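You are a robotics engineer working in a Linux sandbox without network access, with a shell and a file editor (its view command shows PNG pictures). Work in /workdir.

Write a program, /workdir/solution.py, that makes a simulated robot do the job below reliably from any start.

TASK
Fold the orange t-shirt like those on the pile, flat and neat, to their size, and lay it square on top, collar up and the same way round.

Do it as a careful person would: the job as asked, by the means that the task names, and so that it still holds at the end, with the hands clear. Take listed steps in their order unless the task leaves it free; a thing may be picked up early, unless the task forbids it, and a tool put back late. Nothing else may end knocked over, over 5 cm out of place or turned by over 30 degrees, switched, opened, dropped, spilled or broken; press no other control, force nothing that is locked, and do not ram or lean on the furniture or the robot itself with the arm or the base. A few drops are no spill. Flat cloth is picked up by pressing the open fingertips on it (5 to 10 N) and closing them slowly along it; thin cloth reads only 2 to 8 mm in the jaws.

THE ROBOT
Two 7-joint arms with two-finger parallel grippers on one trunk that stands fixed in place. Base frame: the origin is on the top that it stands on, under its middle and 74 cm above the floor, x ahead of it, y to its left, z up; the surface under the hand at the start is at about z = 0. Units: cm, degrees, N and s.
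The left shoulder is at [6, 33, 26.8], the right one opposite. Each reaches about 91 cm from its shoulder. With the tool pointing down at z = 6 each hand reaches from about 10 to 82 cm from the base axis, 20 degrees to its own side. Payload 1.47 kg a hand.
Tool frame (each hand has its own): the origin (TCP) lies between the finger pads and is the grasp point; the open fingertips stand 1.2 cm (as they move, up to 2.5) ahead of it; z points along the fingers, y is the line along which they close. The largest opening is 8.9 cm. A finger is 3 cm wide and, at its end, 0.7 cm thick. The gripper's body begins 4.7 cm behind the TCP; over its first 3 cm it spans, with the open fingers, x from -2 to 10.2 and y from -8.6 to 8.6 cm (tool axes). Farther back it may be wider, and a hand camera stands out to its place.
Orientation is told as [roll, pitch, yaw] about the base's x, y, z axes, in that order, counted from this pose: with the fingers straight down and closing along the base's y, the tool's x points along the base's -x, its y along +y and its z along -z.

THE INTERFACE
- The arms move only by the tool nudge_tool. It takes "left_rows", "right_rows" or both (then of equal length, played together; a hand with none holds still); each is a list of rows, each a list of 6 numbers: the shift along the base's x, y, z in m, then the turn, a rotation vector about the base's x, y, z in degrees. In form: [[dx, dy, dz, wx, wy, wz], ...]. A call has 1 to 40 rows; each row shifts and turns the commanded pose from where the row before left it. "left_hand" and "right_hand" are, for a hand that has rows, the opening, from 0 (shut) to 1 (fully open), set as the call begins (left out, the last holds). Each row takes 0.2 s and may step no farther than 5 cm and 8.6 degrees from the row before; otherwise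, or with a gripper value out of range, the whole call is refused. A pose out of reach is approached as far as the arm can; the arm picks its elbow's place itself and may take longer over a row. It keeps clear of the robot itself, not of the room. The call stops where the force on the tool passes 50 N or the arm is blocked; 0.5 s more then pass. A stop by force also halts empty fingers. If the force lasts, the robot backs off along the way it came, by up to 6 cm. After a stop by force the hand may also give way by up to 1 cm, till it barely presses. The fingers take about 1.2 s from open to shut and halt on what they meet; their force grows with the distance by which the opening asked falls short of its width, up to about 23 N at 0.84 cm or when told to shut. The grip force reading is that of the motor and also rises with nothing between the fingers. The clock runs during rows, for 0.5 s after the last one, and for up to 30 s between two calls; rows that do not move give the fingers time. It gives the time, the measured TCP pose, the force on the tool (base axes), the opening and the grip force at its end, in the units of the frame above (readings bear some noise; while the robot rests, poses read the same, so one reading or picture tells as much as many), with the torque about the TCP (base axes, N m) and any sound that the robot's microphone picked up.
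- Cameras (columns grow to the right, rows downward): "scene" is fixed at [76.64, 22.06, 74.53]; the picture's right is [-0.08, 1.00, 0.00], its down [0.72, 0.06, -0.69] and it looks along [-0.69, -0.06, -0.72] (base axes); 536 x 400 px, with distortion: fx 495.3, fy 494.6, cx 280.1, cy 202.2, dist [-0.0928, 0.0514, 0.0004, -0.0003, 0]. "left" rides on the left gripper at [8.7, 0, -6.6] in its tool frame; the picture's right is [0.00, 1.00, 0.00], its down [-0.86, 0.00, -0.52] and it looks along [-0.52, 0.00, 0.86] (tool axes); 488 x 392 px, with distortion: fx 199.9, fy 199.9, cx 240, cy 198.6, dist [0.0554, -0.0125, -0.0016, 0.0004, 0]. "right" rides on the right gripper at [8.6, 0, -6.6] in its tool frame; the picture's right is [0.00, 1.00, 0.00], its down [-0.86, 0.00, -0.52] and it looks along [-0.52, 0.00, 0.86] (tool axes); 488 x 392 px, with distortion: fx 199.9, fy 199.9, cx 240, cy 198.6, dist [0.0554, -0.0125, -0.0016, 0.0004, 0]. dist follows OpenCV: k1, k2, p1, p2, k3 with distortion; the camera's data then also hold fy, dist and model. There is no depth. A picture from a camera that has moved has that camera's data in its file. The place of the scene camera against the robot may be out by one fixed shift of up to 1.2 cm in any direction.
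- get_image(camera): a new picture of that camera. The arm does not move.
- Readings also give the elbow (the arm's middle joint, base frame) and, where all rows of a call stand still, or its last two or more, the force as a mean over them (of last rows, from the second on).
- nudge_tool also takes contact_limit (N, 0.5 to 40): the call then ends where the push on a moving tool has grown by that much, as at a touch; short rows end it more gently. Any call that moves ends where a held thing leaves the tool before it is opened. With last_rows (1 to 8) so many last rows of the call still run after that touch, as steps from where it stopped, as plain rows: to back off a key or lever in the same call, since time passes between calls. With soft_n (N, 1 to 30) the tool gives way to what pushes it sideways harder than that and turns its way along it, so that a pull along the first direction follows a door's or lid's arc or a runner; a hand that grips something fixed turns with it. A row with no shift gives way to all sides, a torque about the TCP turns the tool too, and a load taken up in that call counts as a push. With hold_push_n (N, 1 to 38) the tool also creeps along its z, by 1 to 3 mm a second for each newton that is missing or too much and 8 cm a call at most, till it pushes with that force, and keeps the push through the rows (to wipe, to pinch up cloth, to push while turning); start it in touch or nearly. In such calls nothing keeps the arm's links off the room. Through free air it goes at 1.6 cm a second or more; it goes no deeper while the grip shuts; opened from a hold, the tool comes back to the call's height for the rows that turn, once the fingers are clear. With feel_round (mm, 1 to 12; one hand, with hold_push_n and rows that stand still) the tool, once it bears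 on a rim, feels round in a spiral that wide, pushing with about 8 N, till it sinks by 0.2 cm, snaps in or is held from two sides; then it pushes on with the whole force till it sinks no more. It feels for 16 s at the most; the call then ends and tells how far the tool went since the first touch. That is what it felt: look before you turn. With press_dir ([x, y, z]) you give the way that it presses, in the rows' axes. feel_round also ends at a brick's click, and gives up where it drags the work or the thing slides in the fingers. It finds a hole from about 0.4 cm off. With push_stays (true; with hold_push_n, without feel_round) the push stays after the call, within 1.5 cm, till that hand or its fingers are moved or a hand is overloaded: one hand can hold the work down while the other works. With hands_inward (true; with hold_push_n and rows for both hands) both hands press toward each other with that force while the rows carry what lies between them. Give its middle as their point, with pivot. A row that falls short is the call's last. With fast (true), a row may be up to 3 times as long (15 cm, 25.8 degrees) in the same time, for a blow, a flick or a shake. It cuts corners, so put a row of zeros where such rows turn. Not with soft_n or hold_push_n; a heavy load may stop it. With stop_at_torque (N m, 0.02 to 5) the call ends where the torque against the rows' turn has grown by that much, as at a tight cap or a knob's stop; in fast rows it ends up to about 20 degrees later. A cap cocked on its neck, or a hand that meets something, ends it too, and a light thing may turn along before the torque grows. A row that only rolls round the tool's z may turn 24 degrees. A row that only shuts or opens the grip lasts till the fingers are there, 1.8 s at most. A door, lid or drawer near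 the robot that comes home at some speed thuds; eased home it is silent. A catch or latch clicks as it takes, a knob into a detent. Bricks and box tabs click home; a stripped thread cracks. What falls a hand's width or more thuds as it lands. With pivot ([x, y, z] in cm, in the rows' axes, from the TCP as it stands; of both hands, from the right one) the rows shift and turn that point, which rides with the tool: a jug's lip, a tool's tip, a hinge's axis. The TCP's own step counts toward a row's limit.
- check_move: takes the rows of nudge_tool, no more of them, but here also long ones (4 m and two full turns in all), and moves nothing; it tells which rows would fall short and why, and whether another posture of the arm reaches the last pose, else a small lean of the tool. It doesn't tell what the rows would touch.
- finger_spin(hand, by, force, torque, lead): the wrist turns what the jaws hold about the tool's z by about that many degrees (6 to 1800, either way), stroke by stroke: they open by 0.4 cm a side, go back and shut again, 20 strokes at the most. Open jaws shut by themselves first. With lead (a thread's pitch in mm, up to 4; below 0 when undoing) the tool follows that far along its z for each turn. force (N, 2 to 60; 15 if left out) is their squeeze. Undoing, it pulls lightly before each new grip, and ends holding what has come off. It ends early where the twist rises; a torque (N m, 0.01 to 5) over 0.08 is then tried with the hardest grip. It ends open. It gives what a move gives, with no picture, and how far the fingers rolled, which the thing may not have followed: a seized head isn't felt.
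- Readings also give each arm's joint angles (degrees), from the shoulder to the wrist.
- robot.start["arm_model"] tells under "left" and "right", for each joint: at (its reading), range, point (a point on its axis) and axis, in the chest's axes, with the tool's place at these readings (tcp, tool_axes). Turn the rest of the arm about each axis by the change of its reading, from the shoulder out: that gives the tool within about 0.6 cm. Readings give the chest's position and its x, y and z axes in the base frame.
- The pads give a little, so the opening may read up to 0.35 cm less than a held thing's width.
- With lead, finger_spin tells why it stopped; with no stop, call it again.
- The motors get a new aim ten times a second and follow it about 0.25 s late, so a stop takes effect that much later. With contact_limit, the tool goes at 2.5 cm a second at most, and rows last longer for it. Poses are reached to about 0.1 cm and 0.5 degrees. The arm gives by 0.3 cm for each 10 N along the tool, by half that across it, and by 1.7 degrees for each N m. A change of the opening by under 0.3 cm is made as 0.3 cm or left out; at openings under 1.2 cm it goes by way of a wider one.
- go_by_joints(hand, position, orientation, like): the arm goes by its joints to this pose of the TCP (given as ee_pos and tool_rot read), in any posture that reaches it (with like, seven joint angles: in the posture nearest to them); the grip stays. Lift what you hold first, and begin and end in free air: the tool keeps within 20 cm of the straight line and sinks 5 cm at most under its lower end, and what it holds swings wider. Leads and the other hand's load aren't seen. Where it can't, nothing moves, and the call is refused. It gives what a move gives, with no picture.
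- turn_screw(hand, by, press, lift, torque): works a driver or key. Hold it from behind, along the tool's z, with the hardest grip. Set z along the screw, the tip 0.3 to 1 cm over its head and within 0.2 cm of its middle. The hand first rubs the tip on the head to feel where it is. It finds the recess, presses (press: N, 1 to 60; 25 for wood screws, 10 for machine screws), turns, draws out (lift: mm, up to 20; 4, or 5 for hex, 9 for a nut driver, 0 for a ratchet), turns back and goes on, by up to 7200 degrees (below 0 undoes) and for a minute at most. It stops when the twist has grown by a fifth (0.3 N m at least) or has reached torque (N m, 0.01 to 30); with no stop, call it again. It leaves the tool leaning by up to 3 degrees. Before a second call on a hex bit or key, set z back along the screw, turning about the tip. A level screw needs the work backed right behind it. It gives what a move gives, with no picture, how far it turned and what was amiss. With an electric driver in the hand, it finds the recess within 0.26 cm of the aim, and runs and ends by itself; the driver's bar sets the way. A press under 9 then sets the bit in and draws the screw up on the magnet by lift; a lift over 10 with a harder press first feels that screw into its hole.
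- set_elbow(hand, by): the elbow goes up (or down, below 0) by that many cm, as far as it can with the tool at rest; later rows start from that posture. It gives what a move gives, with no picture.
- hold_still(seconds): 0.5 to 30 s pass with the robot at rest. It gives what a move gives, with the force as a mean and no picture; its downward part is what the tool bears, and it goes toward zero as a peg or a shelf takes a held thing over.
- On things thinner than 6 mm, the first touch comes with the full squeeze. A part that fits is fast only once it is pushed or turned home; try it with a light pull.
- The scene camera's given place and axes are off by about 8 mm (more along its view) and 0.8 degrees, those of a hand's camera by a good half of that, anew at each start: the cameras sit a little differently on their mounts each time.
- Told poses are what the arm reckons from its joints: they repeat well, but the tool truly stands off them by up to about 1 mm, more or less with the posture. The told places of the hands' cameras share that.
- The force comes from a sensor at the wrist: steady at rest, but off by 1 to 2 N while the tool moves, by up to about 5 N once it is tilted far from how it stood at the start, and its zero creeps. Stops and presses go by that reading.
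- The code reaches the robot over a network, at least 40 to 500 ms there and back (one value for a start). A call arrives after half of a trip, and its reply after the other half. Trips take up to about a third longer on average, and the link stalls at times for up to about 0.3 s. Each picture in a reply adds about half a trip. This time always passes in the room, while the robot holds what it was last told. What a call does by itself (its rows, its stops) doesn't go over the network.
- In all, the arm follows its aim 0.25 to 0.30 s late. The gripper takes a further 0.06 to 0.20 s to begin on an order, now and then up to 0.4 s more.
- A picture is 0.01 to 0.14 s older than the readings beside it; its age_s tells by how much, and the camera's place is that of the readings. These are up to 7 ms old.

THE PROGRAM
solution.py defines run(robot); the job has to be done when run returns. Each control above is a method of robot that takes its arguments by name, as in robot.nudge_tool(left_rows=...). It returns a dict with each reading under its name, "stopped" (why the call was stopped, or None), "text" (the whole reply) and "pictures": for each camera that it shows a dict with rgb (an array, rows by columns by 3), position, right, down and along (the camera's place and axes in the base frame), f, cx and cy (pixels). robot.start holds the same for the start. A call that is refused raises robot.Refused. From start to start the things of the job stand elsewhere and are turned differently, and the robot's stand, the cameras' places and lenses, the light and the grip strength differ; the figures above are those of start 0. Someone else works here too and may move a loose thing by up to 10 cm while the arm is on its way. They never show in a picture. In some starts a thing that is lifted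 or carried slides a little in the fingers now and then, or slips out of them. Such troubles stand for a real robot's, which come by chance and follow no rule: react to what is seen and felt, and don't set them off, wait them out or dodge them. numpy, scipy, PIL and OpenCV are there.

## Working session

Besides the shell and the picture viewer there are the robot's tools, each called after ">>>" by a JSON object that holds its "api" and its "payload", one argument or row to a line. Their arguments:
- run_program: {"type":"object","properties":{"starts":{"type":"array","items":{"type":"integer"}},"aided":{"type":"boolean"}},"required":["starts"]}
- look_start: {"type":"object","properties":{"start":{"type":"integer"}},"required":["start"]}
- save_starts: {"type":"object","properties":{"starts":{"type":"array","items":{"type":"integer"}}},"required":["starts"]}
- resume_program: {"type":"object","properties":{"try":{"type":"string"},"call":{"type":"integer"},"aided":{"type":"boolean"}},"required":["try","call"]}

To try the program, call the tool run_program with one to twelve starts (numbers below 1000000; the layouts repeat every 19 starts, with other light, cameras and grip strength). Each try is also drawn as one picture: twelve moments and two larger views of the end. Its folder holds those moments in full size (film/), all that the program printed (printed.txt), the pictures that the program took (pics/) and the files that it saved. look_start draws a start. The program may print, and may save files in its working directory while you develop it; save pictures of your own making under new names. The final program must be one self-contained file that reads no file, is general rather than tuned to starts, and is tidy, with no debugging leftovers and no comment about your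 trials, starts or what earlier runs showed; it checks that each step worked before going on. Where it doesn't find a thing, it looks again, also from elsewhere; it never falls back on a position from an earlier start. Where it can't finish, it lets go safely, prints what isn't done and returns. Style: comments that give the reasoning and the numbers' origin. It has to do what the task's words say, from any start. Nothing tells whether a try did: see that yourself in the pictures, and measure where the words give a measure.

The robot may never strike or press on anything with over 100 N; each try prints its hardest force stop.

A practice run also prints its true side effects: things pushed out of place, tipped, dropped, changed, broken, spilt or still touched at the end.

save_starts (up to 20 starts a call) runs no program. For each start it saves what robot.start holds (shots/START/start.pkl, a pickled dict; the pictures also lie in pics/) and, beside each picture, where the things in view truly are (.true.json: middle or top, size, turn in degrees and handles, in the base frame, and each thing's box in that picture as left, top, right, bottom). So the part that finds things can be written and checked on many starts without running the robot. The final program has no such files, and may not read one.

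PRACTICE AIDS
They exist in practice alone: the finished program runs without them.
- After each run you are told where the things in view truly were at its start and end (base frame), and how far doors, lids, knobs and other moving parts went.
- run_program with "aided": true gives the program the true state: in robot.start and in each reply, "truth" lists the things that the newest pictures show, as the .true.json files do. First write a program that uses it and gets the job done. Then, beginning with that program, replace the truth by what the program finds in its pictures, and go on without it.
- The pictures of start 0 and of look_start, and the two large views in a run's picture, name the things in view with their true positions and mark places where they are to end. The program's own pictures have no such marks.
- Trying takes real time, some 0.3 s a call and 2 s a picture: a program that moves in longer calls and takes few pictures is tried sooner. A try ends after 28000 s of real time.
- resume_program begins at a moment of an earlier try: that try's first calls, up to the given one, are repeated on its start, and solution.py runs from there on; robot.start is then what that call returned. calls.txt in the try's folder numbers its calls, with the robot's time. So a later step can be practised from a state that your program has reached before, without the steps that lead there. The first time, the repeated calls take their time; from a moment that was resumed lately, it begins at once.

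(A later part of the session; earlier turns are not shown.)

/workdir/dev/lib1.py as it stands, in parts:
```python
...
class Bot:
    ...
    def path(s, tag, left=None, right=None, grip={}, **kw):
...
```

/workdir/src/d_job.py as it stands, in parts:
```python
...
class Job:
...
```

```bash
cd /workdir; sed -n 320,602p src/d_job.py; cat src/z_dbg.py; cat dev/mk.sh dev/final.sh; cat tmp/r.py; cat dev/elb.py
```

```text
        return not self.hands_for(side)

    def fold_side(self, side):
        """Lays one side (+1 or -1), with its sleeve, over the back."""
        shirt, opening, hands = self.shirt, 2.8, self.hands_for(side)
        frame, yaw = shirt.frame, shirt.frame.angle - 360
        tip, lower = shirt.cuff(side)
        along = unit(heading(lower - tip))
        outward = side * np.array([along[1], -along[0]])
        toe = np.clip(np.degrees(np.arctan2(outward[0], side * outward[1])), -25, 25) * side
        # The jaws straddle the edge 2 cm from the corner, the outer one 0.4 cm off the cloth.
        inset = opening / 2 - 0.4
        spots = {"left": (tip + 2 * along - inset * outward, toe),
                 "right": (shirt.hem_corner(side) + [2, -side * inset], 0.0)}
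        grips = {hand: pose(frame.at(*spots[hand][0]), 0, yaw + spots[hand][1]) for hand in HANDS}
        note('SIDE', side, hands, 'tip', tip, 'lower', lower, 'toe', toe, 'hem', shirt.hem_corner(side))  # DEV
        self.arms.move({"right": [at_height(grips["right"], 12)]}, opening)
        if "left" in hands:
            # To the far sleeve it goes by the middle of the shirt, round its own arm's foot.
            via = [pose(frame.at(16, 0), 12, yaw)] if side < 0 else []
            self.arms.move({"left": via + [at_height(grips["left"], 9)]}, opening)
        self.pinch({hand: grips[hand] for hand in hands}, shirt.outline, opening, 6, 0.8)
        ways = {}
        for hand in hands:
            (u, v), turn = spots[hand]
            # The inner fingers draw the whole shirt outward as they shut, by most of their travel.
            # The hem gets less than that, so that it ends narrower and hides under the shoulders.
            line = side * (self.crease() + {"left": 2.0, "right": 0.9}[hand])
            end = pose(frame.at(u, 2 * line - v), 2.4, yaw - turn)
            # A flat arc leaves slack, so the flap never pulls at the shirt. The left hand leans
            # at its top, else its elbow backs toward the wall.
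            height, lean = (0.62, 22 * frame.u) if hand == "left" else (0.75, (0, 0))
            ways[hand] = arc(self.arms.at[hand], end, height * abs(v - line), lean)
        self.carry(ways, 0.5)
        self.release(hands, -side * frame.v)

    # ------------------------------------------------------------ the half fold

    def take_corners(self, frame, spots, outline, opening, force, clear):
        """Pinches an edge that lies across frame.u near its two ends."""
        grips = {hand: corner_pose(frame, spots[hand], 0, apart=6) for hand in HANDS}
        self.arms.move({"right": [at_height(grips["right"], 14)]}, opening)
        beside = pose(frame.at(*spots["left"] + [0, 8]), 11, grips["left"][3])
        self.arms.move({"left": [beside]}, opening)
        self.pinch(grips, outline, opening, force, clear)

    def is_halved(self):
        self.tag = 'top2'  # DEV
        outline, frame = self.look_at_shirt(), self.shirt.frame
        if np.ptp(frame.local(outline.points)[:, 0]) < 1.5 * self.pile.length:
            self.expected = Frame(outline.centre, frame.angle)
            return True
        self.shirt = Shirt(outline, frame.angle)
        return False

    def fold_in_half(self):
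        """Lays the hem on the shoulders, so that the pile's length is left above the fold."""
        shirt, frame, opening = self.shirt, self.shirt.frame, 2.8
        spots = {}
        for hand, side in zip(HANDS, (1, -1)):
            # The 3 cm wide fingers take all the layers of a corner, just inside its side edge.
            u, v = shirt.hem_corner(side)
            if side * v < HALF_SPAN - 1:
                raise Trouble("a side lies too far in")
            spots[hand] = np.array([u + opening / 2 - 0.4, side * max(side * v - 1.8, HALF_SPAN)])
        note('HALF', spots['left'], spots['right'])  # DEV
        self.take_corners(frame, spots, shirt.outline, opening, 6, 1.2)
        # The fingers draw the shirt 1.9 cm toward them as they shut; the fold's round takes 1.3.
        line = shirt.length - self.pile.length - 1.9 - 1.3
        ways = {}
        for hand, (u, v) in spots.items():
            # The hem is kept taut, and the fingers end pointing along it, so that it lands flat.
            v += np.sign(v) * 0.4
            start = corner_pose(frame, (u, v), 1.5)
            end = corner_pose(frame, (2 * line - u, v), 3.3, lean=40)
            ways[hand] = [start] + arc(start, end, 0.75 * (line - u), count=20)
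        self.carry(ways, 0.5)
        self.release(HANDS, 0.5 * frame.u)
        self.part_hands()

    # ------------------------------------------------------------ turning it over

    def is_face_up(self):
        self.tag = 'top4' if self.packet else 'top3'  # DEV
        self.left_aside()
        self.look_at_packet("right")
        face_up = self.packet.outline.white_print()[1] > PRINT
        # Turning it over reverses the way that its collar points.
        collar = nearest_turn(self.packet.frame.angle, self.shirt.frame.angle + 180 * face_up, 90)
        self.expected = Frame(self.packet.frame.origin, collar)
        self.packet = Packet(self.packet.outline, collar)
        return face_up

    def turn_over(self):
        """Takes the packet by the corners of its fold and turns it over like a page."""
        packet, frame = self.packet, self.packet.frame
        spots = {}
        for hand, side in zip(HANDS, (1, -1)):
            edge = packet.edge(side, 2 - packet.length / 2, 6 - packet.length / 2)
            v = side * max(edge - 2.3, HALF_SPAN)
            spots[hand] = np.array([packet.fold_at(v) + FOLD_INSET, v])
        self.take_corners(frame, spots, packet.outline, FOLD_OPENING, 8, 2.6)
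        # The eight plies of a corner read 0.6 cm. With only the outer ones held, a side flap may
        # fall open; but the last tries are made with whatever the fingers have.
        thinnest = min(self.arms.reply[hand + "_width"] for hand in HANDS)
        if thinnest < 0.4 and self.poor_grips < TRIES - 2:
            self.poor_grips += 1
            raise Trouble("a pinch did not take all plies of the fold")
        middle = (spots["left"] + spots["right"]) / 2
        held = frame.moved(*middle)
        # It is to lie where the shirt lay, moved toward the pile but 30 cm from its middle.
        room = self.shirt.frame.local(self.pile.frame.origin)[1]
        goal = Frame(self.shirt.frame.at(23, min(room - 30, 14)), frame.angle)
        # It is first drawn back, then taken over its own far end. That end, some 8 cm of it, never
        # leaves the table: hanging free, the side flaps would swing open at the hem.
        top = packet.length - 8
        stations = [(held, 0, 3.5), (held, -6, 7), (goal, -33, top - 2), (goal, -29, top - 1),
                    (goal, -22, top), (goal, -15, top), (goal, -9, top), (goal, -3, 6),
                    (goal, 0, 2.8)]
        self.expected = goal.moved(-packet.length / 2, 0)
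        self.carry({hand: [corner_pose(f.moved(u, 0), spots[hand] - middle, z)
                           for f, u, z in stations] for hand in HANDS}, 0.0, step=2.0)
        self.release(HANDS, 0.3 * goal.u)
        self.part_hands()

    # ------------------------------------------------------------ onto the pile

    def is_on_pile(self):
        """Measures the pile anew: the shirt would have made it at least 2 cm higher."""
        self.tag = 'pile2'  # DEV
        self.right_aside()
        self.arms.move({"left": [self.arms.raised("left", 16)]})
        self.arms.centre_left_elbow()
        pile = self.find_pile()
        if pile.top < self.pile.top + 1.2:
            self.pile = pile
        else:
            self.stack = pile
        return self.stack is not None

    def tow(self, way, step):
        """Draws the packet along, and keeps track of where it would lie if it were let go."""
        try:
            self.arms.move({"left": way}, step=step)
        finally:
            p = self.arms.at["left"]
            self.expected = Frame(p[:2], p[3] + 90).moved(self.packet.length / 2, 0)
        if not self.arms.holds("left"):
            raise Trouble("the packet slipped out of the fingers")

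    def packet_skew(self):
        """How far the shoulders of the drawn packet lie to the side of the left hand's track."""
        p = self.arms.at["left"]
        behind = Frame(p[:2], p[3] + 90)
        outline = self.shoot("left").outline_near(behind.at(drawbar(p[2]), 0), 1.0, 60)
        if outline is None:
            raise Trouble("the packet does not follow the hand")
        u, v = behind.local(outline.points[outline.seen]).T
        shoulders = v[u > u.max() - 5]
        note('TWIST', self.tag, u.max(), shoulders.min(), shoulders.max(), (shoulders.min() + shoulders.max()) / 2)  # DEV
        return np.clip((shoulders.min() + shoulders.max()) / 2, -3.0, 3.0)

    def lay_on_pile(self):
        """Draws the packet by its fold round the pile, and up over the collars onto the top."""
        pile = self.pile
        self.tag = 'ref'  # DEV
        # The right hand stays where it is, so its camera will show any shift of the pile.
        mark = pile.outline.white_print(self.shoot("right"), pile.top)[0]
        axle, course = self.draw_round_pile()
        self.tag = 'wayL'  # DEV
        skew = self.packet_skew()
        # Each cm at the shoulders, 16 cm behind the fingers, is 3.5 degrees. The cloth follows a
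        # turn of the hand only in part, so it gets half as much again, and a track to the side.
        twist = 1.5 * 3.5 * skew

        # It swings round to face the pile. Held lower, the fold's drooping corners would rub and
        # roll under; held much higher, the packet would sag into a pleat along its middle.
        last = nearest_turn(pile.frame.angle - 180, 0)
        swing = [towing_pose(axle, course + (last - course) * t, 9, twist * t)
                 for t in np.linspace(0, 1, 7)]
        self.tow(swing[1:], 2.0)
        self.tag = 'edge'  # DEV
        shift = pile.outline.white_print(self.shoot("right"), pile.top)[0] - mark
        note('STILL', shift)  # DEV
        self.tag = 'edgeL'; self.packet_skew()  # DEV
        if np.linalg.norm(shift) > 1.2:
            self.tow(swing[-2::-1], 2.0)
            raise Trouble("the pile no longer stands where it was seen")

        # Held high, the packet hardly rubs on the top shirt, which would slide along. The fingers
        # point back along the packet, so that they bend no dent into it, and they end as far
        # inside the pile's edge as they hold the packet inside its fold.
        end = 1.3 - pile.length / 2
        # Each as (u, share of the track to the side, height over the pile, lean).
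        stations = [(pile.length / 2 - 2, 1, 8.5, 15), (0, 1, 8.5, 30),
                    (end + 3.4, 0.5, 4.5, 30), (end, 0.2, 2.2, 30)]
        way = [pose(pile.frame.at(u, -0.6 * v * skew), pile.top + z, last - 270 + twist,
                    lean * pile.frame.u) for u, v, z, lean in stations]
        self.tow(way, 1.6)
        self.F0 = pile.frame; self.tag = 'laidL'; self.shoot('left')  # DEV
        self.release(["left"])

    def draw_round_pile(self):
        """Takes the packet by the middle of its fold to the pile's collar side.

        Returns where its axle then is, and its course.
        """
        self.tag = 'top5'  # DEV
        self.look_at_packet("left")
        packet = self.packet
        course = nearest_turn(packet.frame.angle - 180, 80)
        grip = pose(packet.frame.at(packet.fold_at(0) + FOLD_INSET, 0), 0, course - 270)
        self.arms.move({"left": [at_height(grip, 8)]}, FOLD_OPENING)
        self.pinch({"left": grip}, packet.outline, FOLD_OPENING, 8, 2.6)
        # The hand keeps low, so that the packet stays flat, and rises at the end to see all of it.
        way = way_round(self.pile.frame, grip)
        heights = [5] * (len(way) - 2) + [7, 9]
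        self.tow([at_height(grip, 2.5)] + [towing_pose(*w, z) for w, z in zip(way, heights)], 2.5)
        return way[-1]

    # ------------------------------------------------------------ the finish

    def is_smooth(self):
        """The climb can leave a pleat along the middle, which draws the collar's ends together.

        A soft wave does not show in that way, so the shirt is smoothed at least once.
        """
        if self.stack is None:
            self.tag = 'pile2'  # DEV
            self.stack = self.find_pile()
        span = self.stack.outline.collar_span(Frame(self.stack.print_at, self.pile.frame.angle))
        note('SPAN', span, self.collar)  # DEV
        # The ends of a flat collar droop a little on the pile, which takes up to 0.5 cm.
        return self.smoothed and span > self.collar - 1.0

    def smooth(self):
        """Sets the fingers astride the middle and spreads them, on the chest and on the collar.

        With half the push of a pinch they take up the slack, 3 cm at the most, and then slide.
        """
        arms, frame, top = self.arms, self.pile.frame, self.stack.top
        middle, self.stack = frame.local(self.stack.print_at)[1], None
        for u in (2.5, 6.5):
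            p = pose(frame.at(u, middle), top - 0.5, nearest_turn(frame.angle, -90, 180))
            arms.move({"left": [at_height(p, top + 4), p]}, 3.6)
            arms.stay(["left"], 10, hold_push_n=4)
            arms.stay(["left"], 3, 7.4, hold_push_n=4)
            self.release(["left"], opening=7.4)
        self.smoothed = True

    def flaws(self):
        """What is amiss with the shirt as it lies on the pile, by the task's measures."""
        pile, stack = self.pile, self.stack
        points = pile.frame.local(stack.outline.points)
        overhang = np.abs(points).max(0) - pile.size / 2
        shift = pile.frame.local(stack.print_at) - pile.frame.local(pile.print_at)
        note('END overhang', overhang, 'shift', shift, 'height', self.stack.top - pile.top)  # DEV
        # A shirt that is too large widens the pile's outline; too small a one showed on the table.
        misfit = np.maximum(np.ptp(points, axis=0) - pile.size, pile.size - self.packet.size).max()
        flaws = []
        if misfit > TOLERANCE:
            flaws.append(f"its size is {misfit:.1f} cm off that of the pile")
        if overhang.max() > TOLERANCE:
            flaws.append(f"it stands {overhang.max():.1f} cm out over the pile")
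        if np.abs(shift).max() > TOLERANCE:
            flaws.append(f"its print is {np.abs(shift).max():.1f} cm off that of the pile")
        return flaws


def run(robot):
    job = Job(robot)
    setup(job)  # DEV
    steps = job.steps()
    for index, (_, done, work) in enumerate(steps):
        if not job.bring_about(done, work):
            job.let_go()
            undone = ", ".join(name for name, _, _ in steps[index:])
            print(f"Not done: the shirt is not {undone}.")
            return
    flaws = job.flaws()
    finish(job)  # DEV
    print("Not done: the shirt is on the pile, but " + " and ".join(flaws) + "." if flaws
          else "The shirt lies folded on the pile.")


LAY=np.array([[65.9,45.1,124],[66.7,46,110],[63.5,45,133],[68.2,40.9,116],[59.7,40.7,109],[61.9,43.8,107],[63.3,38.9,104],[63,44.6,155],[65.7,46.2,125],[64.7,41.3,147],[63.7,42.6,116],[64.2,40.9,108],[65,47.5,145],[59.8,35,167],[64.7,44.4,146],[62.2,41.4,167],[63.7,44.5,152],[60.5,44.2,143],[64.7,46.8,128]])
HEM=np.array([138,143,140,138,127,135,139,146,133,137,140,138,135,136,136,138,130,141,137])
VARS={}
def picked(j):
    k=int(np.argmin(np.linalg.norm(LAY-np.r_[j.pile.frame.origin,j.pile.frame.angle%360],axis=1)+abs(HEM-j.shirt.frame.angle)))
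    V.update(VARS.get(k,{})); note('VAR',k,V)
def setup(j): pass
def finish(j):
    G=j.pile.frame; a=j.arms; j.F0=G
    a.move({'left':[view_pose(G.origin,36,-180)]},8.9); j.tag='end'; j.shoot('left')
    a.move({'right':[pose((60,14),13,-100,72*unit(80))]},8.9); j.tag='side'; j.shoot('right')
    a.move({'right':[pose((58,4),26,-110,60*unit(70))]},8.9)
#!/bin/bash
cd /workdir; cat src/a_head.py src/b_arms.py src/c_eyes.py src/d_job.py src/z_dbg.py "$@" > solution.py; python -m py_compile solution.py; date
#!/bin/bash
cd /workdir; cat src/a_head.py src/b_arms.py src/c_eyes.py src/d_job.py | grep -v '# DEV' | python -c "import sys; sys.stdout.write(sys.stdin.read().rstrip()+'\n')" > solution.py; python -m py_compile solution.py; awk 'length>100{print FILENAME": "FNR": "length}' solution.py; grep -n 'V\.get\|note(\|self\.tag' solution.py; wc -l solution.py; date
VARS.update({0:dict(slip=(1,'left',0.3)),1:dict(slip=(1,'left',0.7)),2:dict(slip=(1,'right',0.4)),3:dict(slip=(2,'right',0.7)),
4:dict(slip=(2,'left',0.45)),5:dict(slip=(3,'left',0.3)),6:dict(slip=(3,'right',0.7)),7:dict(slip=(4,'left',0.4)),8:dict(slip=(4,'right',0.7)),
9:dict(slip=(5,'left',0.6)),10:dict(slip=(6,'left',0.6)),11:dict(slip=(8,'left',0.7))})
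import sys,re,ast; sys.path.insert(0,'/workdir/dev')
from kin import *
def swivel(h,q):
    t,R,p=fk(h,q); s,e,w=p[0],p[3],p[4]; n=(w-s)/np.linalg.norm(w-s); up=np.array([0,0,1.])-n[2]*n; up/=np.linalg.norm(up); side=np.cross(up,n)
    return np.degrees(np.arctan2((e-s)@side,(e-s)@up)),e
if __name__=='__main__':
  for l in open(sys.argv[1]):
    if l.startswith('['): head=l.split(' ')[0]
    m=re.match(r'\s+(l) (\[.*?\]).* q (\[.*\])',l)
    if m:
        q=ast.literal_eval(m.group(3)); sw,e=swivel('left',q)
        print(head,np.round(ast.literal_eval(m.group(2))).astype(int).tolist(),q,'sw',round(sw),'b',round((e[1]-e[0])/2**.5))
```

View /workdir/runs/054_start354916/film.png

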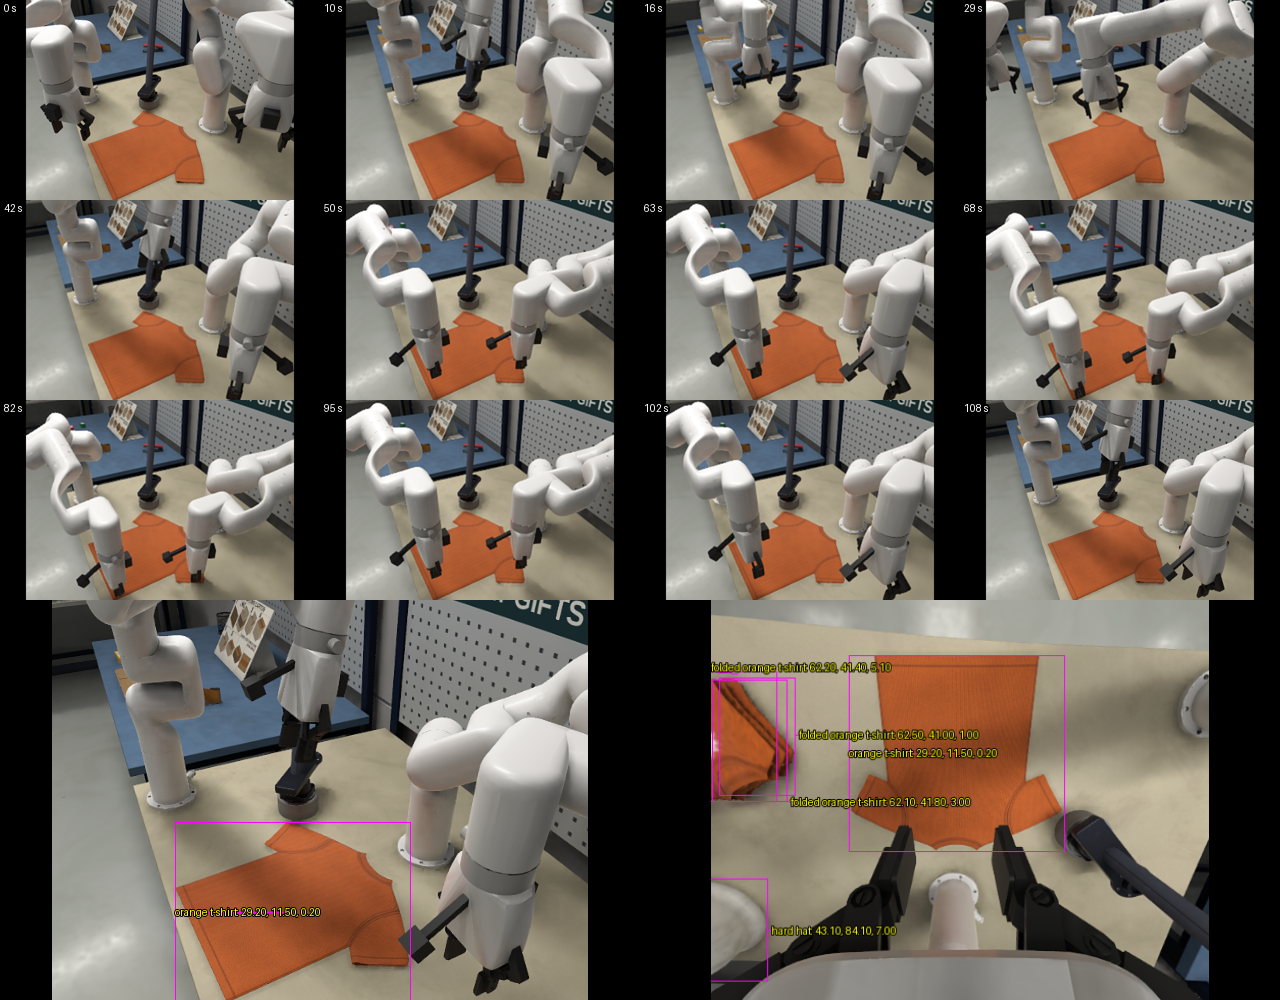

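```bash
cd /workdir; ls runs | tail -60; ls runs/054_start354916/pics | head -50; cat runs/054_start354916/pics/$(ls runs/054_start354916/pics | grep json | head -1); cat dev/kin.py
```

```text
046_start211
046_start213
046_start214
046_start216
046_start220
046_start221
046_start222
046_start227
047_start228
047_start229
047_start230
047_start231
047_start232
047_start233
047_start234
047_start235
047_start236
047_start237
047_start238
047_start239
048_start236
049_start236
050_start236
051_start108604
051_start358132
051_start384159
051_start502621
051_start591761
051_start60332
051_start606317
051_start636208
051_start652882
051_start678389
051_start718590
051_start861121
052_start60332
053_start150020
053_start224425
053_start320453
053_start376067
053_start378178
053_start388687
053_start397320
053_start569288
053_start583692
053_start591912
053_start806882
053_start967061
054_start150588
054_start238143
054_start354916
054_start435280
054_start436105
054_start441422
054_start541446
054_start555713
054_start598544
054_start631035
054_start668941
054_start945375
000_left.json
000_left.png
000_right.json
000_right.png
000_scene.json
000_scene.png
001_scene.json
001_scene.png
005_right.json
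005_right.png
007_right.json
007_right.png
010_right.json
010_right.png
012_right.json
012_right.png
015_left.json
015_left.png
017_left.json
017_left.png
020_left.json
020_left.png
022_left.json
022_left.png
025_left.json
025_left.png
027_left.json
027_left.png
031_right.json
031_right.png
041_right.json
041_right.png
052_right.json
052_right.png
062_right.json
062_right.png
072_right.json
072_right.png
{"position": [36.56, 47.55, 37.31], "right": [-0.0001, 1.0, -0.0018], "down": [0.8552, 0.0011, 0.5183], "along": [0.5183, -0.0014, -0.8552], "f": 199.9, "cx": 240.0, "cy": 198.6, "fy": 199.9, "dist": [0.0554, -0.0125, -0.0016, 0.0004, 0], "model": "radial", "age_s": 0.093}import pickle, numpy as np
from scipy.spatial.transform import Rotation as Rot
from scipy.optimize import least_squares
D=pickle.load(open('/workdir/shots/0/start.pkl','rb')); M=D['arm_model']; CH=np.array([0,0,26.81])
DOWN=np.array([[-1.,0,0],[0,1,0],[0,0,-1]])
def fk(h,q):
    m=M[h]; R=np.eye(3); t=np.zeros(3); pts=[]
    for i in range(7):
        p=np.array(m['point'][i]); a=np.array(m['axis'][i]); a=a/np.linalg.norm(a)
        pts.append(R@p+t+CH)
        r=Rot.from_rotvec(a*np.radians(q[i]-m['at'][i])).as_matrix()
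        t=R@(p-r@p)+t; R=R@r
    return R@np.array(m['tcp'])+t+CH, R@np.array(m['tool_axes']).T, np.array(pts)
def ik(h,p,Rm,q0):
    lo,hi=np.array(M[h]['range']).T; q0=np.clip(q0,lo+1e-3,hi-1e-3)
    def f(q):
        a,B,_=fk(h,q); return np.r_[a-p,Rot.from_matrix(B@(Rm@DOWN).T).as_rotvec(degrees=True)*0.5,(q-q0)*0.001]
    r=least_squares(f,q0,bounds=(lo,hi)); return r.x,np.linalg.norm(r.fun[:6])
if __name__=='__main__':
    print(fk('left',[-13.2, -4.0, 8.3, 162.4, 1.6, 21.6, 131.7])[0], fk('right',[45.8, 50.5, -0.1, 75.7, 0.4, 53.9, -92.6])[0])
    for z in (3,10,20,30):
        print('z',z)
        for r in (12,15,18,20,22,25,30,60,65,70,72,74,76,78):
            q,e=ik('left',np.array([6+r,33,z]),Rot.from_euler('z',-90,degrees=True).as_matrix(),np.array([0,0,0,140,0,40,90.]))
            print(r,np.round(q),round(e,2))
```

```bash
cd /workdir; ls -d runs/05[0-2]*/log.txt runs/04[6-9]*/log.txt 2>/dev/null | tail -20; f=$(ls runs/0[45]*/log.txt | tail -1); python dev/elb.py $f | head -40
```

```text
runs/046_start220/log.txt
runs/046_start221/log.txt
runs/046_start222/log.txt
runs/046_start227/log.txt
runs/047_start228/log.txt
runs/047_start229/log.txt
runs/047_start230/log.txt
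runs/047_start231/log.txt
runs/047_start232/log.txt
runs/047_start233/log.txt
runs/047_start234/log.txt
runs/047_start235/log.txt
runs/047_start236/log.txt
runs/047_start237/log.txt
runs/047_start238/log.txt
runs/047_start239/log.txt
runs/048_start236/log.txt
runs/049_start236/log.txt
runs/050_start236/log.txt
runs/052_start60332/log.txt
[1] [63, 38, 27, -90, 0, 15] [40, 26, -52, 83, 6, 77, 80] sw -23 b 4
[3] [48, 40, 23, -90, 0, 15] [56, -15, -52, 122, -29, 70, 106] sw 14 b 23
[5] [62, 40, 23, -90, 0, 15] [43, 27, -56, 91, 7, 70, 79] sw -24 b 3
[7] [61, 46, 8, -25, 0, 0] [32, 39, -55, 101, 38, 58, 117] sw -32 b 0
[8] [61, 46, 7, -25, 0, 0] [31, 40, -54, 102, 38, 57, 117] sw -32 b 0
[9] [61, 46, 7, -25, 0, 0] [31, 40, -54, 102, 39, 57, 117] sw -32 b 0
[10] [61, 46, 7, -25, 0, 0] [31, 40, -54, 102, 39, 57, 117] sw -32 b 0
[11] [61, 46, 11, -25, 0, 0] [33, 36, -56, 100, 34, 62, 119] sw -30 b 1
[12] [57, 48, 8, -25, 0, 0] [34, 35, -57, 109, 36, 55, 114] sw -29 b 1
[13] [57, 48, 7, -25, 0, 0] [33, 36, -56, 110, 37, 54, 114] sw -30 b 1
[14] [57, 48, 6, -25, 0, 0] [33, 36, -56, 110, 37, 54, 114] sw -30 b 1
[15] [57, 48, 6, -25, 0, 0] [33, 36, -56, 110, 37, 54, 114] sw -30 b 1
[16] [57, 48, 11, -25, 0, 0] [36, 32, -60, 108, 32, 59, 117] sw -28 b 2
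[17] [63, 39, 27, -90, 0, 15] [42, 27, -55, 83, 7, 77, 79] sw -25 b 3
[19] [48, 40, 23, -90, 0, 15] [60, -17, -55, 123, -31, 71, 107] sw 17 b 23
[21] [62, 40, 23, -90, 0, 15] [44, 28, -57, 91, 8, 71, 78] sw -26 b 3
[23] [61, 46, 8, -25, 0, 0] [33, 41, -57, 102, 40, 59, 116] sw -34 b -1
[24] [61, 46, 7, -25, 0, 0] [33, 41, -56, 102, 40, 58, 115] sw -33 b -1
[25] [61, 46, 6, -25, 0, 0] [33, 42, -56, 102, 41, 58, 115] sw -34 b -1
[26] [61, 46, 6, -25, 0, 0] [33, 42, -56, 102, 41, 58, 115] sw -34 b -1
[27] [61, 46, 11, -25, 0, 0] [34, 37, -58, 100, 36, 62, 118] sw -32 b 0
[28] [57, 48, 8, -25, 0, 0] [36, 36, -60, 109, 38, 56, 113] sw -31 b 1
[29] [57, 48, 7, -25, 0, 0] [35, 37, -59, 110, 39, 55, 113] sw -32 b 0
[30] [57, 48, 6, -25, 0, 0] [35, 38, -58, 110, 39, 55, 112] sw -32 b 0
[31] [57, 48, 6, -25, 0, 0] [35, 38, -58, 110, 39, 55, 112] sw -32 b 0
[32] [57, 48, 11, -25, 0, 0] [37, 33, -62, 108, 34, 59, 115] sw -30 b 2
[33] [63, 38, 27, -90, 0, 15] [44, 28, -57, 83, 9, 77, 78] sw -27 b 3
[35] [48, 40, 23, -90, 0, 15] [66, -20, -59, 122, -34, 73, 110] sw 21 b 24
[37] [62, 40, 23, -90, 0, 15] [47, 30, -61, 91, 11, 71, 76] sw -29 b 2
```

```bash
cd /workdir; for f in runs/046_start*/log.txt runs/047_start*/log.txt; do echo $f; python dev/elb.py $f | head -14 | awk '{printf "%s%s/%s ", $1, $(NF-2), $NF}'; echo; done
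cat > tmp/r.py <<'E'
_steps = Job.steps
def short(self):
    s = _steps(self)
    return s[:3]
Job.steps = short
Job.flaws = lambda self: []
def finish(j): pass
TRIES = 1
E
dev/mk.sh tmp/r.py
```

```text
runs/046_start198/log.txt
[1]1/16 [10]15/14 [12]16/10 [14]-22/21 [16]22/6 [18]-1/16 [20]19/10 [22]0/16 [26]-4/16 [27]3/16 [30]5/15 [31]6/15 [32]6/15 [33]6/15 
runs/046_start199/log.txt
[1]0/16 [10]6/12 [12]9/10 [14]-15/23 [16]10/9 [18]-2/16 [20]10/9 [22]0/16 [26]-3/18 [27]-1/16 [30]1/15 [31]1/15 [32]1/15 [33]1/15 
runs/046_start205/log.txt
[1]1/16 [10]2/14 [12]11/11 [14]-20/23 [16]10/12 [18]-6/17 [20]12/11 [22]0/16 [26]-6/19 [27]-3/17 [30]-1/16 [31]-1/16 [32]-1/16 [33]-1/16 
runs/046_start210/log.txt
[1]1/16 [10]1/14 [12]5/13 [14]-17/23 [16]6/13 [18]0/16 [20]13/9 [22]0/16 [26]-4/20 [27]-2/18 [30]-1/17 [31]-1/16 [32]-1/16 [33]-1/16 
runs/046_start211/log.txt
[1]1/16 [10]0/15 [12]1/14 [14]-17/22 [16]7/12 [18]-3/17 [20]10/11 [22]0/16 [26]-4/19 [27]-2/17 [30]0/16 [31]0/16 [32]0/16 [33]0/16 
runs/046_start213/log.txt
[1]1/16 [10]4/14 [12]9/11 [14]-19/23 [16]16/5 [18]-8/18 [20]8/12 [22]0/16 [26]-4/17 [27]0/15 [30]1/14 [31]2/14 [32]2/14 [33]2/14 
runs/046_start214/log.txt
[1]0/16 [10]5/14 [12]2/13 [14]-13/22 [16]10/8 [18]-4/18 [20]7/11 [22]0/16 [26]-1/18 [27]0/16 [30]1/15 [31]1/15 [32]1/15 [33]1/15 
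runs/046_start216/log.txt
[1]1/16 [10]3/14 [12]3/13 [14]-19/22 [16]6/14 [18]-5/17 [20]13/12 [22]0/16 [26]-5/19 [27]-2/17 [30]-1/17 [31]-1/16 [32]-1/16 [33]-1/16 
runs/046_start220/log.txt
[1]0/16 [10]1/14 [12]2/13 [14]-14/23 [16]6/11 [18]-2/16 [20]7/9 [22]0/16 [26]-2/20 [27]0/17 [30]0/16 [31]0/16 [32]0/16 [33]0/16 
runs/046_start221/log.txt
[1]1/16 [10]9/12 [12]13/9 [14]-18/23 [16]15/7 [18]-2/16 [20]13/10 [22]0/16 [26]-4/17 [27]0/15 [30]2/15 [31]2/14 [32]2/14 [33]2/14 
runs/046_start222/log.txt
[1]0/16 [10]0/15 [12]2/13 [14]-15/23 [16]6/11 [18]-6/19 [20]6/10 [22]0/16 [26]-2/20 [27]-1/18 [30]0/16 [31]0/16 [32]0/16 [33]0/16 
runs/046_start227/log.txt
[1]0/16 [10]2/14 [12]5/12 [14]-16/23 [16]9/10 [18]-2/17 [20]10/10 [22]0/16 [26]-4/20 [27]-1/17 [30]0/16 [31]0/16 [32]0/16 [33]0/16 
runs/047_start228/log.txt
[1]0/16 [10]1/15 [12]0/14 [14]-15/23 [16]7/11 [18]-1/16 [20]10/9 [22]0/16 [26]-3/20 [27]-1/17 [30]0/16 [31]0/16 [32]0/16 [33]0/16 
runs/047_start229/log.txt
[1]0/16 [10]2/14 [12]3/13 [14]-16/23 [16]5/13 [18]0/16 [20]9/9 [22]0/16 [26]-3/20 [27]-1/18 [30]-1/17 [31]0/16 [32]0/16 [33]0/16 
runs/047_start230/log.txt
[1]1/16 [10]3/14 [12]7/12 [14]-19/22 [16]8/12 [18]-4/17 [20]12/11 [22]1/16 [26]-5/19 [27]-2/17 [30]-1/16 [31]0/16 [32]0/16 [33]0/16 
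runs/047_start231/log.txt
[1]0/16 [10]4/13 [12]5/11 [14]-13/22 [16]8/9 [18]1/15 [20]9/6 [22]0/16 [26]-2/18 [27]0/16 [30]1/15 [31]1/15 [32]1/15 [33]1/15 
runs/047_start232/log.txt
[1]1/16 [10]2/14 [12]8/12 [14]-18/23 [16]15/5 [18]-7/18 [20]8/12 [22]0/16 [26]-3/17 [27]0/15 [30]1/14 [31]2/14 [32]2/14 [33]2/14 
runs/047_start233/log.txt
[1]1/16 [10]4/14 [12]0/14 [14]-14/22 [16]10/9 [18]-4/18 [20]8/11 [22]0/16 [26]-1/18 [27]0/16 [30]1/15 [31]1/15 [32]1/15 [33]1/15 
runs/047_start234/log.txt
[1]1/16 [10]-1/15 [12]1/14 [14]-19/23 [16]7/12 [18]-4/17 [20]12/10 [22]0/16 [26]-4/20 [27]-2/18 [30]-1/17 [31]-1/16 [32]-1/16 [33]-1/16 
runs/047_start235/log.txt
[1]0/16 [10]1/14 [12]1/14 [14]-14/23 [16]4/13 [18]-3/17 [20]7/10 [22]0/16 [26]-1/20 [27]-1/18 [30]0/17 [31]0/17 [32]0/17 [33]0/17 
runs/047_start236/log.txt
[1]0/16 [10]11/13 [12]13/10 [14]-18/22 [16]19/6 [18]-1/16 [20]15/10 [22]1/16 [26]-2/16 [27]2/15 [30]4/15 [31]5/15 [32]5/15 [33]5/15 
runs/047_start237/log.txt
[1]1/16 [10]4/13 [12]10/11 [14]-18/23 [16]12/9 [18]-2/16 [20]13/9 [22]0/16 [26]-4/18 [27]-1/16 [30]1/15 [31]1/15 [32]1/15 [33]1/15 
runs/047_start238/log.txt
[1]0/16 [10]5/13 [12]7/11 [14]-14/23 [16]8/10 [18]-2/17 [20]9/10 [22]0/16 [26]-2/19 [27]0/16 [30]1/15 [31]1/15 [32]1/15 [33]1/15 
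runs/047_start239/log.txt
[1]0/16 [10]2/14 [12]2/13 [14]-12/23 [16]5/10 [18]-2/17 [20]6/9 [22]0/16 [26]-1/20 [27]0/17 [30]0/16 [31]0/16 [32]0/16 [33]0/16 
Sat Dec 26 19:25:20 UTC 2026Exception ignored on flushing sys.stdout:
BrokenPipeError: [Errno 32] Broken pipe
```

>>> {"api": "run_program", "payload": {
  "starts": [354916]
}}

```text
start 354916: the program ran to its end; ended at 63 s after 35 calls; force stops 0; side effects: none; picture: runs/055_start354916/film.png
truly, at the start (base frame, cm): orange t-shirt middle [29.2, 11.5, 0.2], its own corners (two of the hem, then the upper outer ends) [[54.5, 9.1, 0.2], [34.5, -13.4, 0.3], [6.4, 1.0, 0.3], [36.9, 35.4, 0.3]], the middle of its top edge [15.7, 23.4, 0.2], 100% lying open; folded orange t-shirt middle [62.2, 41.4, 5.1], turned 77.0 degrees; folded orange t-shirt middle [62.1, 41.8, 3.0], turned 78.0 degrees; folded orange t-shirt middle [62.5, 41.0, 1.0], turned 75.0 degrees; hard hat middle [43.1, 84.1, 7.0], turned 125.0 degrees
truly, at the end (base frame, cm): orange t-shirt middle [29.2, 11.5, 0.2], its own corners (two of the hem, then the upper outer ends) [[54.5, 9.1, 0.2], [34.5, -13.4, 0.3], [6.4, 1.0, 0.3], [36.9, 35.4, 0.3]], the middle of its top edge [15.7, 23.4, 0.2], 100% lying open; folded orange t-shirt middle [62.2, 41.4, 5.1], turned 77.0 degrees; folded orange t-shirt middle [62.1, 41.8, 3.0], turned 78.0 degrees; folded orange t-shirt middle [62.5, 41.0, 1.0], turned 75.0 degrees; hard hat middle [43.1, 84.1, 7.0], turned 125.0 degrees
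Trouble: a move was stopped (stopped in row 3 (left hand): the arm was blocked (forearm on something outside); the commanded pose is now the measured one).
Not done: the shirt is not folded on one side.
```

```bash
cd /workdir; python dev/elb.py runs/055_start354916/log.txt; cat runs/055_start354916/log.txt | cut -c1-200 | head -60; python - <<'E'
import sys; sys.path.insert(0,'dev')
from kin import *
print(M['left']['range'])
E
```

```text
[2] [52, 44, 20, -90, 0, 0] [-66, 1, 53, 116, -1, 62, 77] sw 1 b 16
[11] [52, 26, 21, -90, 0, 15] [-53, 7, 72, 112, -23, 71, 118] sw 8 b 15
[13] [42, 6, 21, -90, 0, 15] [-22, 16, 72, 107, -25, 81, 148] sw 17 b 11
[15] [37, 14, 23, -150, 6, 11] [-69, 42, 125, 130, -43, 88, 101] sw 44 b 22
[17] [60, 34, 27, -90, 0, 15] [-49, 34, 76, 86, -46, 92, 118] sw 39 b 15
[19] [48, 36, 23, -90, 0, 15] [-94, 32, 112, 120, -44, 82, 122] sw 36 b 26
[21] [62, 36, 23, -90, 0, 15] [-47, 36, 71, 87, -48, 87, 116] sw 38 b 15
[23] [52, 44, 20, -90, 0, 0] [-94, 36, 96, 114, -38, 73, 105] sw 41 b 28
[27] [38, 33, 9, -247, -3, 0] [-98, 71, 106, 147, -63, 84, -16] sw 73 b 38
[28] [39, 32, 4, -247, -1, 0] [-95, 70, 96, 150, -74, 77, -13] sw 71 b 37
[29] [39, 32, 4, -247, -1, 0] [-95, 70, 96, 150, -74, 77, -13] sw 71 b 37
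[30] [39, 32, 13, -247, -5, 0] [-94, 68, 111, 141, -56, 88, -16] sw 71 b 36
[31] [52, 44, 20, -225, 0, 0] [-87, 61, 104, 111, -57, 91, -16] sw 70 b 32
[34] [52, 44, 20, -225, 0, 0] [-87, 61, 104, 111, -57, 91, -16] sw 70 b 32
[35] [52, 44, 20, -225, 0, 0] [-87, 61, 104, 111, -57, 91, -16] sw 70 b 32
[1] pic scene first
[2] t=3.8 real=5 {'left_rows': 13, 'left_hand': 8.9, 'right_rows': 13, 'right_hand': 8.9} 
     l [52.0, 44.0, 20.0, -90.3, -0.2, -0.1] F [-0.2, -0.3, 0.4] w 8.9 g 0.1 q [-66, 1, 53, 116, -1, 62, 77]
     r [51.3, -3.0, 21.8, -0.1, 0.0, 0.1] F [0.0, 0.0, 0.0] w 8.9 g 0.0 q [7, 15, 29, 97, -7, 69, -141]
[3] t=10.1 real=12 {'right_rows': 27, 'right_hand': 8.9} 
     r [29.7, 11.9, 33.0, -215.2, 12.4, -8.6] F [-0.1, -0.1, 0.2] w 8.9 g 0.0 q [43, 10, 30, 85, -19, 90, 109]
[4] pic right first
[5] t=13.5 real=17 {'right_rows': 11, 'right_hand': 8.9} 
     r [33.6, 15.3, 19.0, -134.7, 10.4, 10.5] F [0.0, 0.0, 0.2] w 8.9 g 0.3 q [31, 7, 31, 115, -12, 43, 24]
[6] pic right cal
[7] t=16.1 real=21 {'right_rows': 6, 'right_hand': 8.9} 
     r [23.7, -2.8, 23.0, -135.4, 2.2, -3.7] F [-0.1, 0.1, 0.3] w 8.9 g 0.0 q [32, -25, 25, 133, 7, 70, 8]
[8] pic right cal
[9] t=19.7 real=26 {'right_rows': 12, 'right_hand': 8.9} 
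     r [36.3, 1.3, 18.8, -44.7, -10.5, 10.7] F [-0.1, 0.0, 0.6] w 8.9 g 0.0 q [35, 0, 5, 121, 17, 61, -102]
[10] pic right cal
[11] t=23.4 real=31 {'left_rows': 12, 'left_hand': 8.9, 'right_rows': 12, 'right_hand': 8.9} 
     l [52.0, 25.5, 21.0, -90.1, 0.1, 15.3] F [0.1, -0.3, -0.3] w 8.9 g 0.0 q [-53, 7, 72, 112, -23, 71, 118]
     r [40.0, -24.1, 24.0, -135.0, -1.9, -0.6] F [0.1, 0.1, 0.2] w 8.9 g 0.1 q [14, -22, 0, 132, 0, 72, -30]
[12] pic left cal
[13] t=25.9 real=36 {'left_rows': 6, 'left_hand': 8.9, 'right_rows': 6, 'right_hand': 8.9} 
     l [42.0, 5.6, 20.9, -89.8, -0.1, 15.3] F [0.4, -0.3, -0.7] w 8.9 g 0.0 q [-22, 16, 72, 107, -25, 81, 148]
     r [39.9, -23.9, 24.0, -134.8, -1.8, -0.7] F [0.0, 0.0, 0.3] w 8.9 g 0.1 q [14, -22, 0, 132, 0, 72, -30]
[14] pic left cal
[15] t=28.7 real=40 {'left_rows': 8, 'left_hand': 8.9, 'right_rows': 8, 'right_hand': 8.9} 
     l [36.7, 14.5, 23.1, -150.3, 6.1, 11.1] F [0.0, -0.3, -0.3] w 8.9 g 0.1 q [-69, 42, 125, 130, -43, 88, 101]
     r [40.1, -23.9, 24.0, -135.3, -2.1, -0.2] F [-0.1, 0.0, 0.3] w 8.9 g 0.1 q [14, -22, 0, 132, 0, 72, -30]
[16] pic left cal
mounts [0.04, -0.08, -0.88, 0.13, 0.25, 0.14, 0.03, 0.13, -0.67, -0.08, 0.34, 0.15] shares [0.99, 1.0, 1.0, 1.0, 0.99, 1.0, 1.0]
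[17] t=31.9 real=45 {'left_rows': 9, 'left_hand': 8.9} 
     l [60.5, 34.1, 26.9, -89.7, -0.3, 14.8] F [0.1, -0.1, 0.0] w 8.9 g 0.0 q [-49, 34, 76, 86, -46, 92, 118]
[18] pic left pile
[19] t=34.2 real=48 {'left_rows': 5, 'left_hand': 8.9} 
     l [48.4, 36.3, 23.0, -89.9, 0.2, 15.0] F [0.0, -0.5, -0.2] w 8.9 g 0.1 q [-94, 32, 112, 120, -44, 82, 122]
[20] pic left pile
[21] t=36.5 real=52 {'left_rows': 5, 'left_hand': 8.9} 
     l [62.5, 36.3, 22.9, -90.3, -0.1, 15.0] F [0.1, -0.2, -0.1] w 8.9 g 0.1 q [-47, 36, 71, 87, -48, 87, 116]
[22] pic left pile
PILE [62.32, 41.42] 76.71 size 16.75 18.53 top 6.59 print [-1.85, -0.16]
VAR 15 {}
[23] t=39.1 real=56 {'left_rows': 5, 'left_hand': 8.9, 'right_rows': 5, 'right_hand': 8.9} 
     l [51.9, 44.0, 20.0, -90.1, 0.2, 0.4] F [-0.2, -0.4, 0.2] w 8.9 g 0.1 q [-94, 36, 96, 114, -38, 73, 105]
     r [40.1, -23.9, 24.0, -135.3, -2.1, -0.2] F [-0.2, 0.1, 0.6] w 8.9 g 0.0 q [14, -22, 0, 132, 0, 72, -30]
[24] t=42.5 real=61 {'right_rows': 12, 'right_hand': 8.9} 
     r [28.8, 12.0, 33.0, -221.5, 11.0, -9.9] F [-0.3, -0.2, 0.2] w 8.9 g 0.0 q [27, 15, 51, 82, -24, 95, 120]
[25] pic right top0
SHIRT top0 [44.47, -1.85] 138.4 len 39.25 edges- [14.86, 14.85, 14.85, 22.38, 17.32] edges+ [14.71, 14.76, 14.79, 22.45, 17.21]
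SIDE 1 ['left', 'right'] tip [29.3, 23.43] lower [21.57, 18.54] toe -25.0 hem [-0.04, 14.71]
[26] t=45.4 real=65 {'right_rows': 8, 'right_hand': 2.8} 
     r [52.2, 9.8, 12.0, -221.5, 0.1, 0.1] F [-0.3, 0.5, 0.9] w 2.85 g 0.0 q [15, 41, 39, 80, -27, 67, 99]
[27] t=50.2 real=70 {'left_rows': 20, 'left_hand': 2.8} 
     l [37.7, 32.9, 9.0, -246.8, -3.0, 0.4] F [-0.4, -0.3, 0.1] w 2.85 g 0.1 q [-98, 71, 106, 147, -63, 84, -16]
[28] t=52.6 real=73 {'left_rows': 3, 'left_hand': 2.8, 'right_rows': 3, 'right_hand': 2.8} stopped in row 3 (left hand): the arm was blocked (forearm on something outside); the commanded pose is now t
     l [38.7, 32.1, 3.8, -246.7, -0.7, 0.0] F [-0.3, -0.2, -0.1] w 2.85 g 0.0 q [-95, 70, 96, 150, -74, 77, -13]
     r [52.1, 9.7, 4.0, -221.7, -0.1, -0.0] F [-0.2, -0.2, 0.4] w 2.85 g 0.1 q [16, 47, 35, 84, -30, 58, 101]
TROUBLE a move was stopped (stopped in row 3 (left hand): the arm was blocked (forearm on something outside); the commanded pose is now the measured one)
[29] t=54.0 real=74 {'left_rows': 1, 'left_hand': 5.0, 'right_rows': 1, 'right_hand': 5.0} 
     l [38.7, 32.1, 3.8, -246.7, -0.6, 0.1] F [-0.3, -0.2, -0.1] w 5.06 g 0.1 q [-95, 70, 96, 150, -74, 77, -13]
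     r [52.1, 9.7, 4.0, -221.7, -0.1, -0.0] F [-0.2, -0.2, 0.4] w 5.06 g 0.1 q [16, 47, 35, 84, -30, 58, 101]
[30] t=55.4 real=76 {'left_rows': 3, 'right_rows': 3} 
[[-175.0, 175.0], [-116.0, 118.0], [-175.0, 175.0], [-3.0, 181.0], [-175.0, 175.0], [-95.0, 178.0], [-175.0, 175.0]]
```

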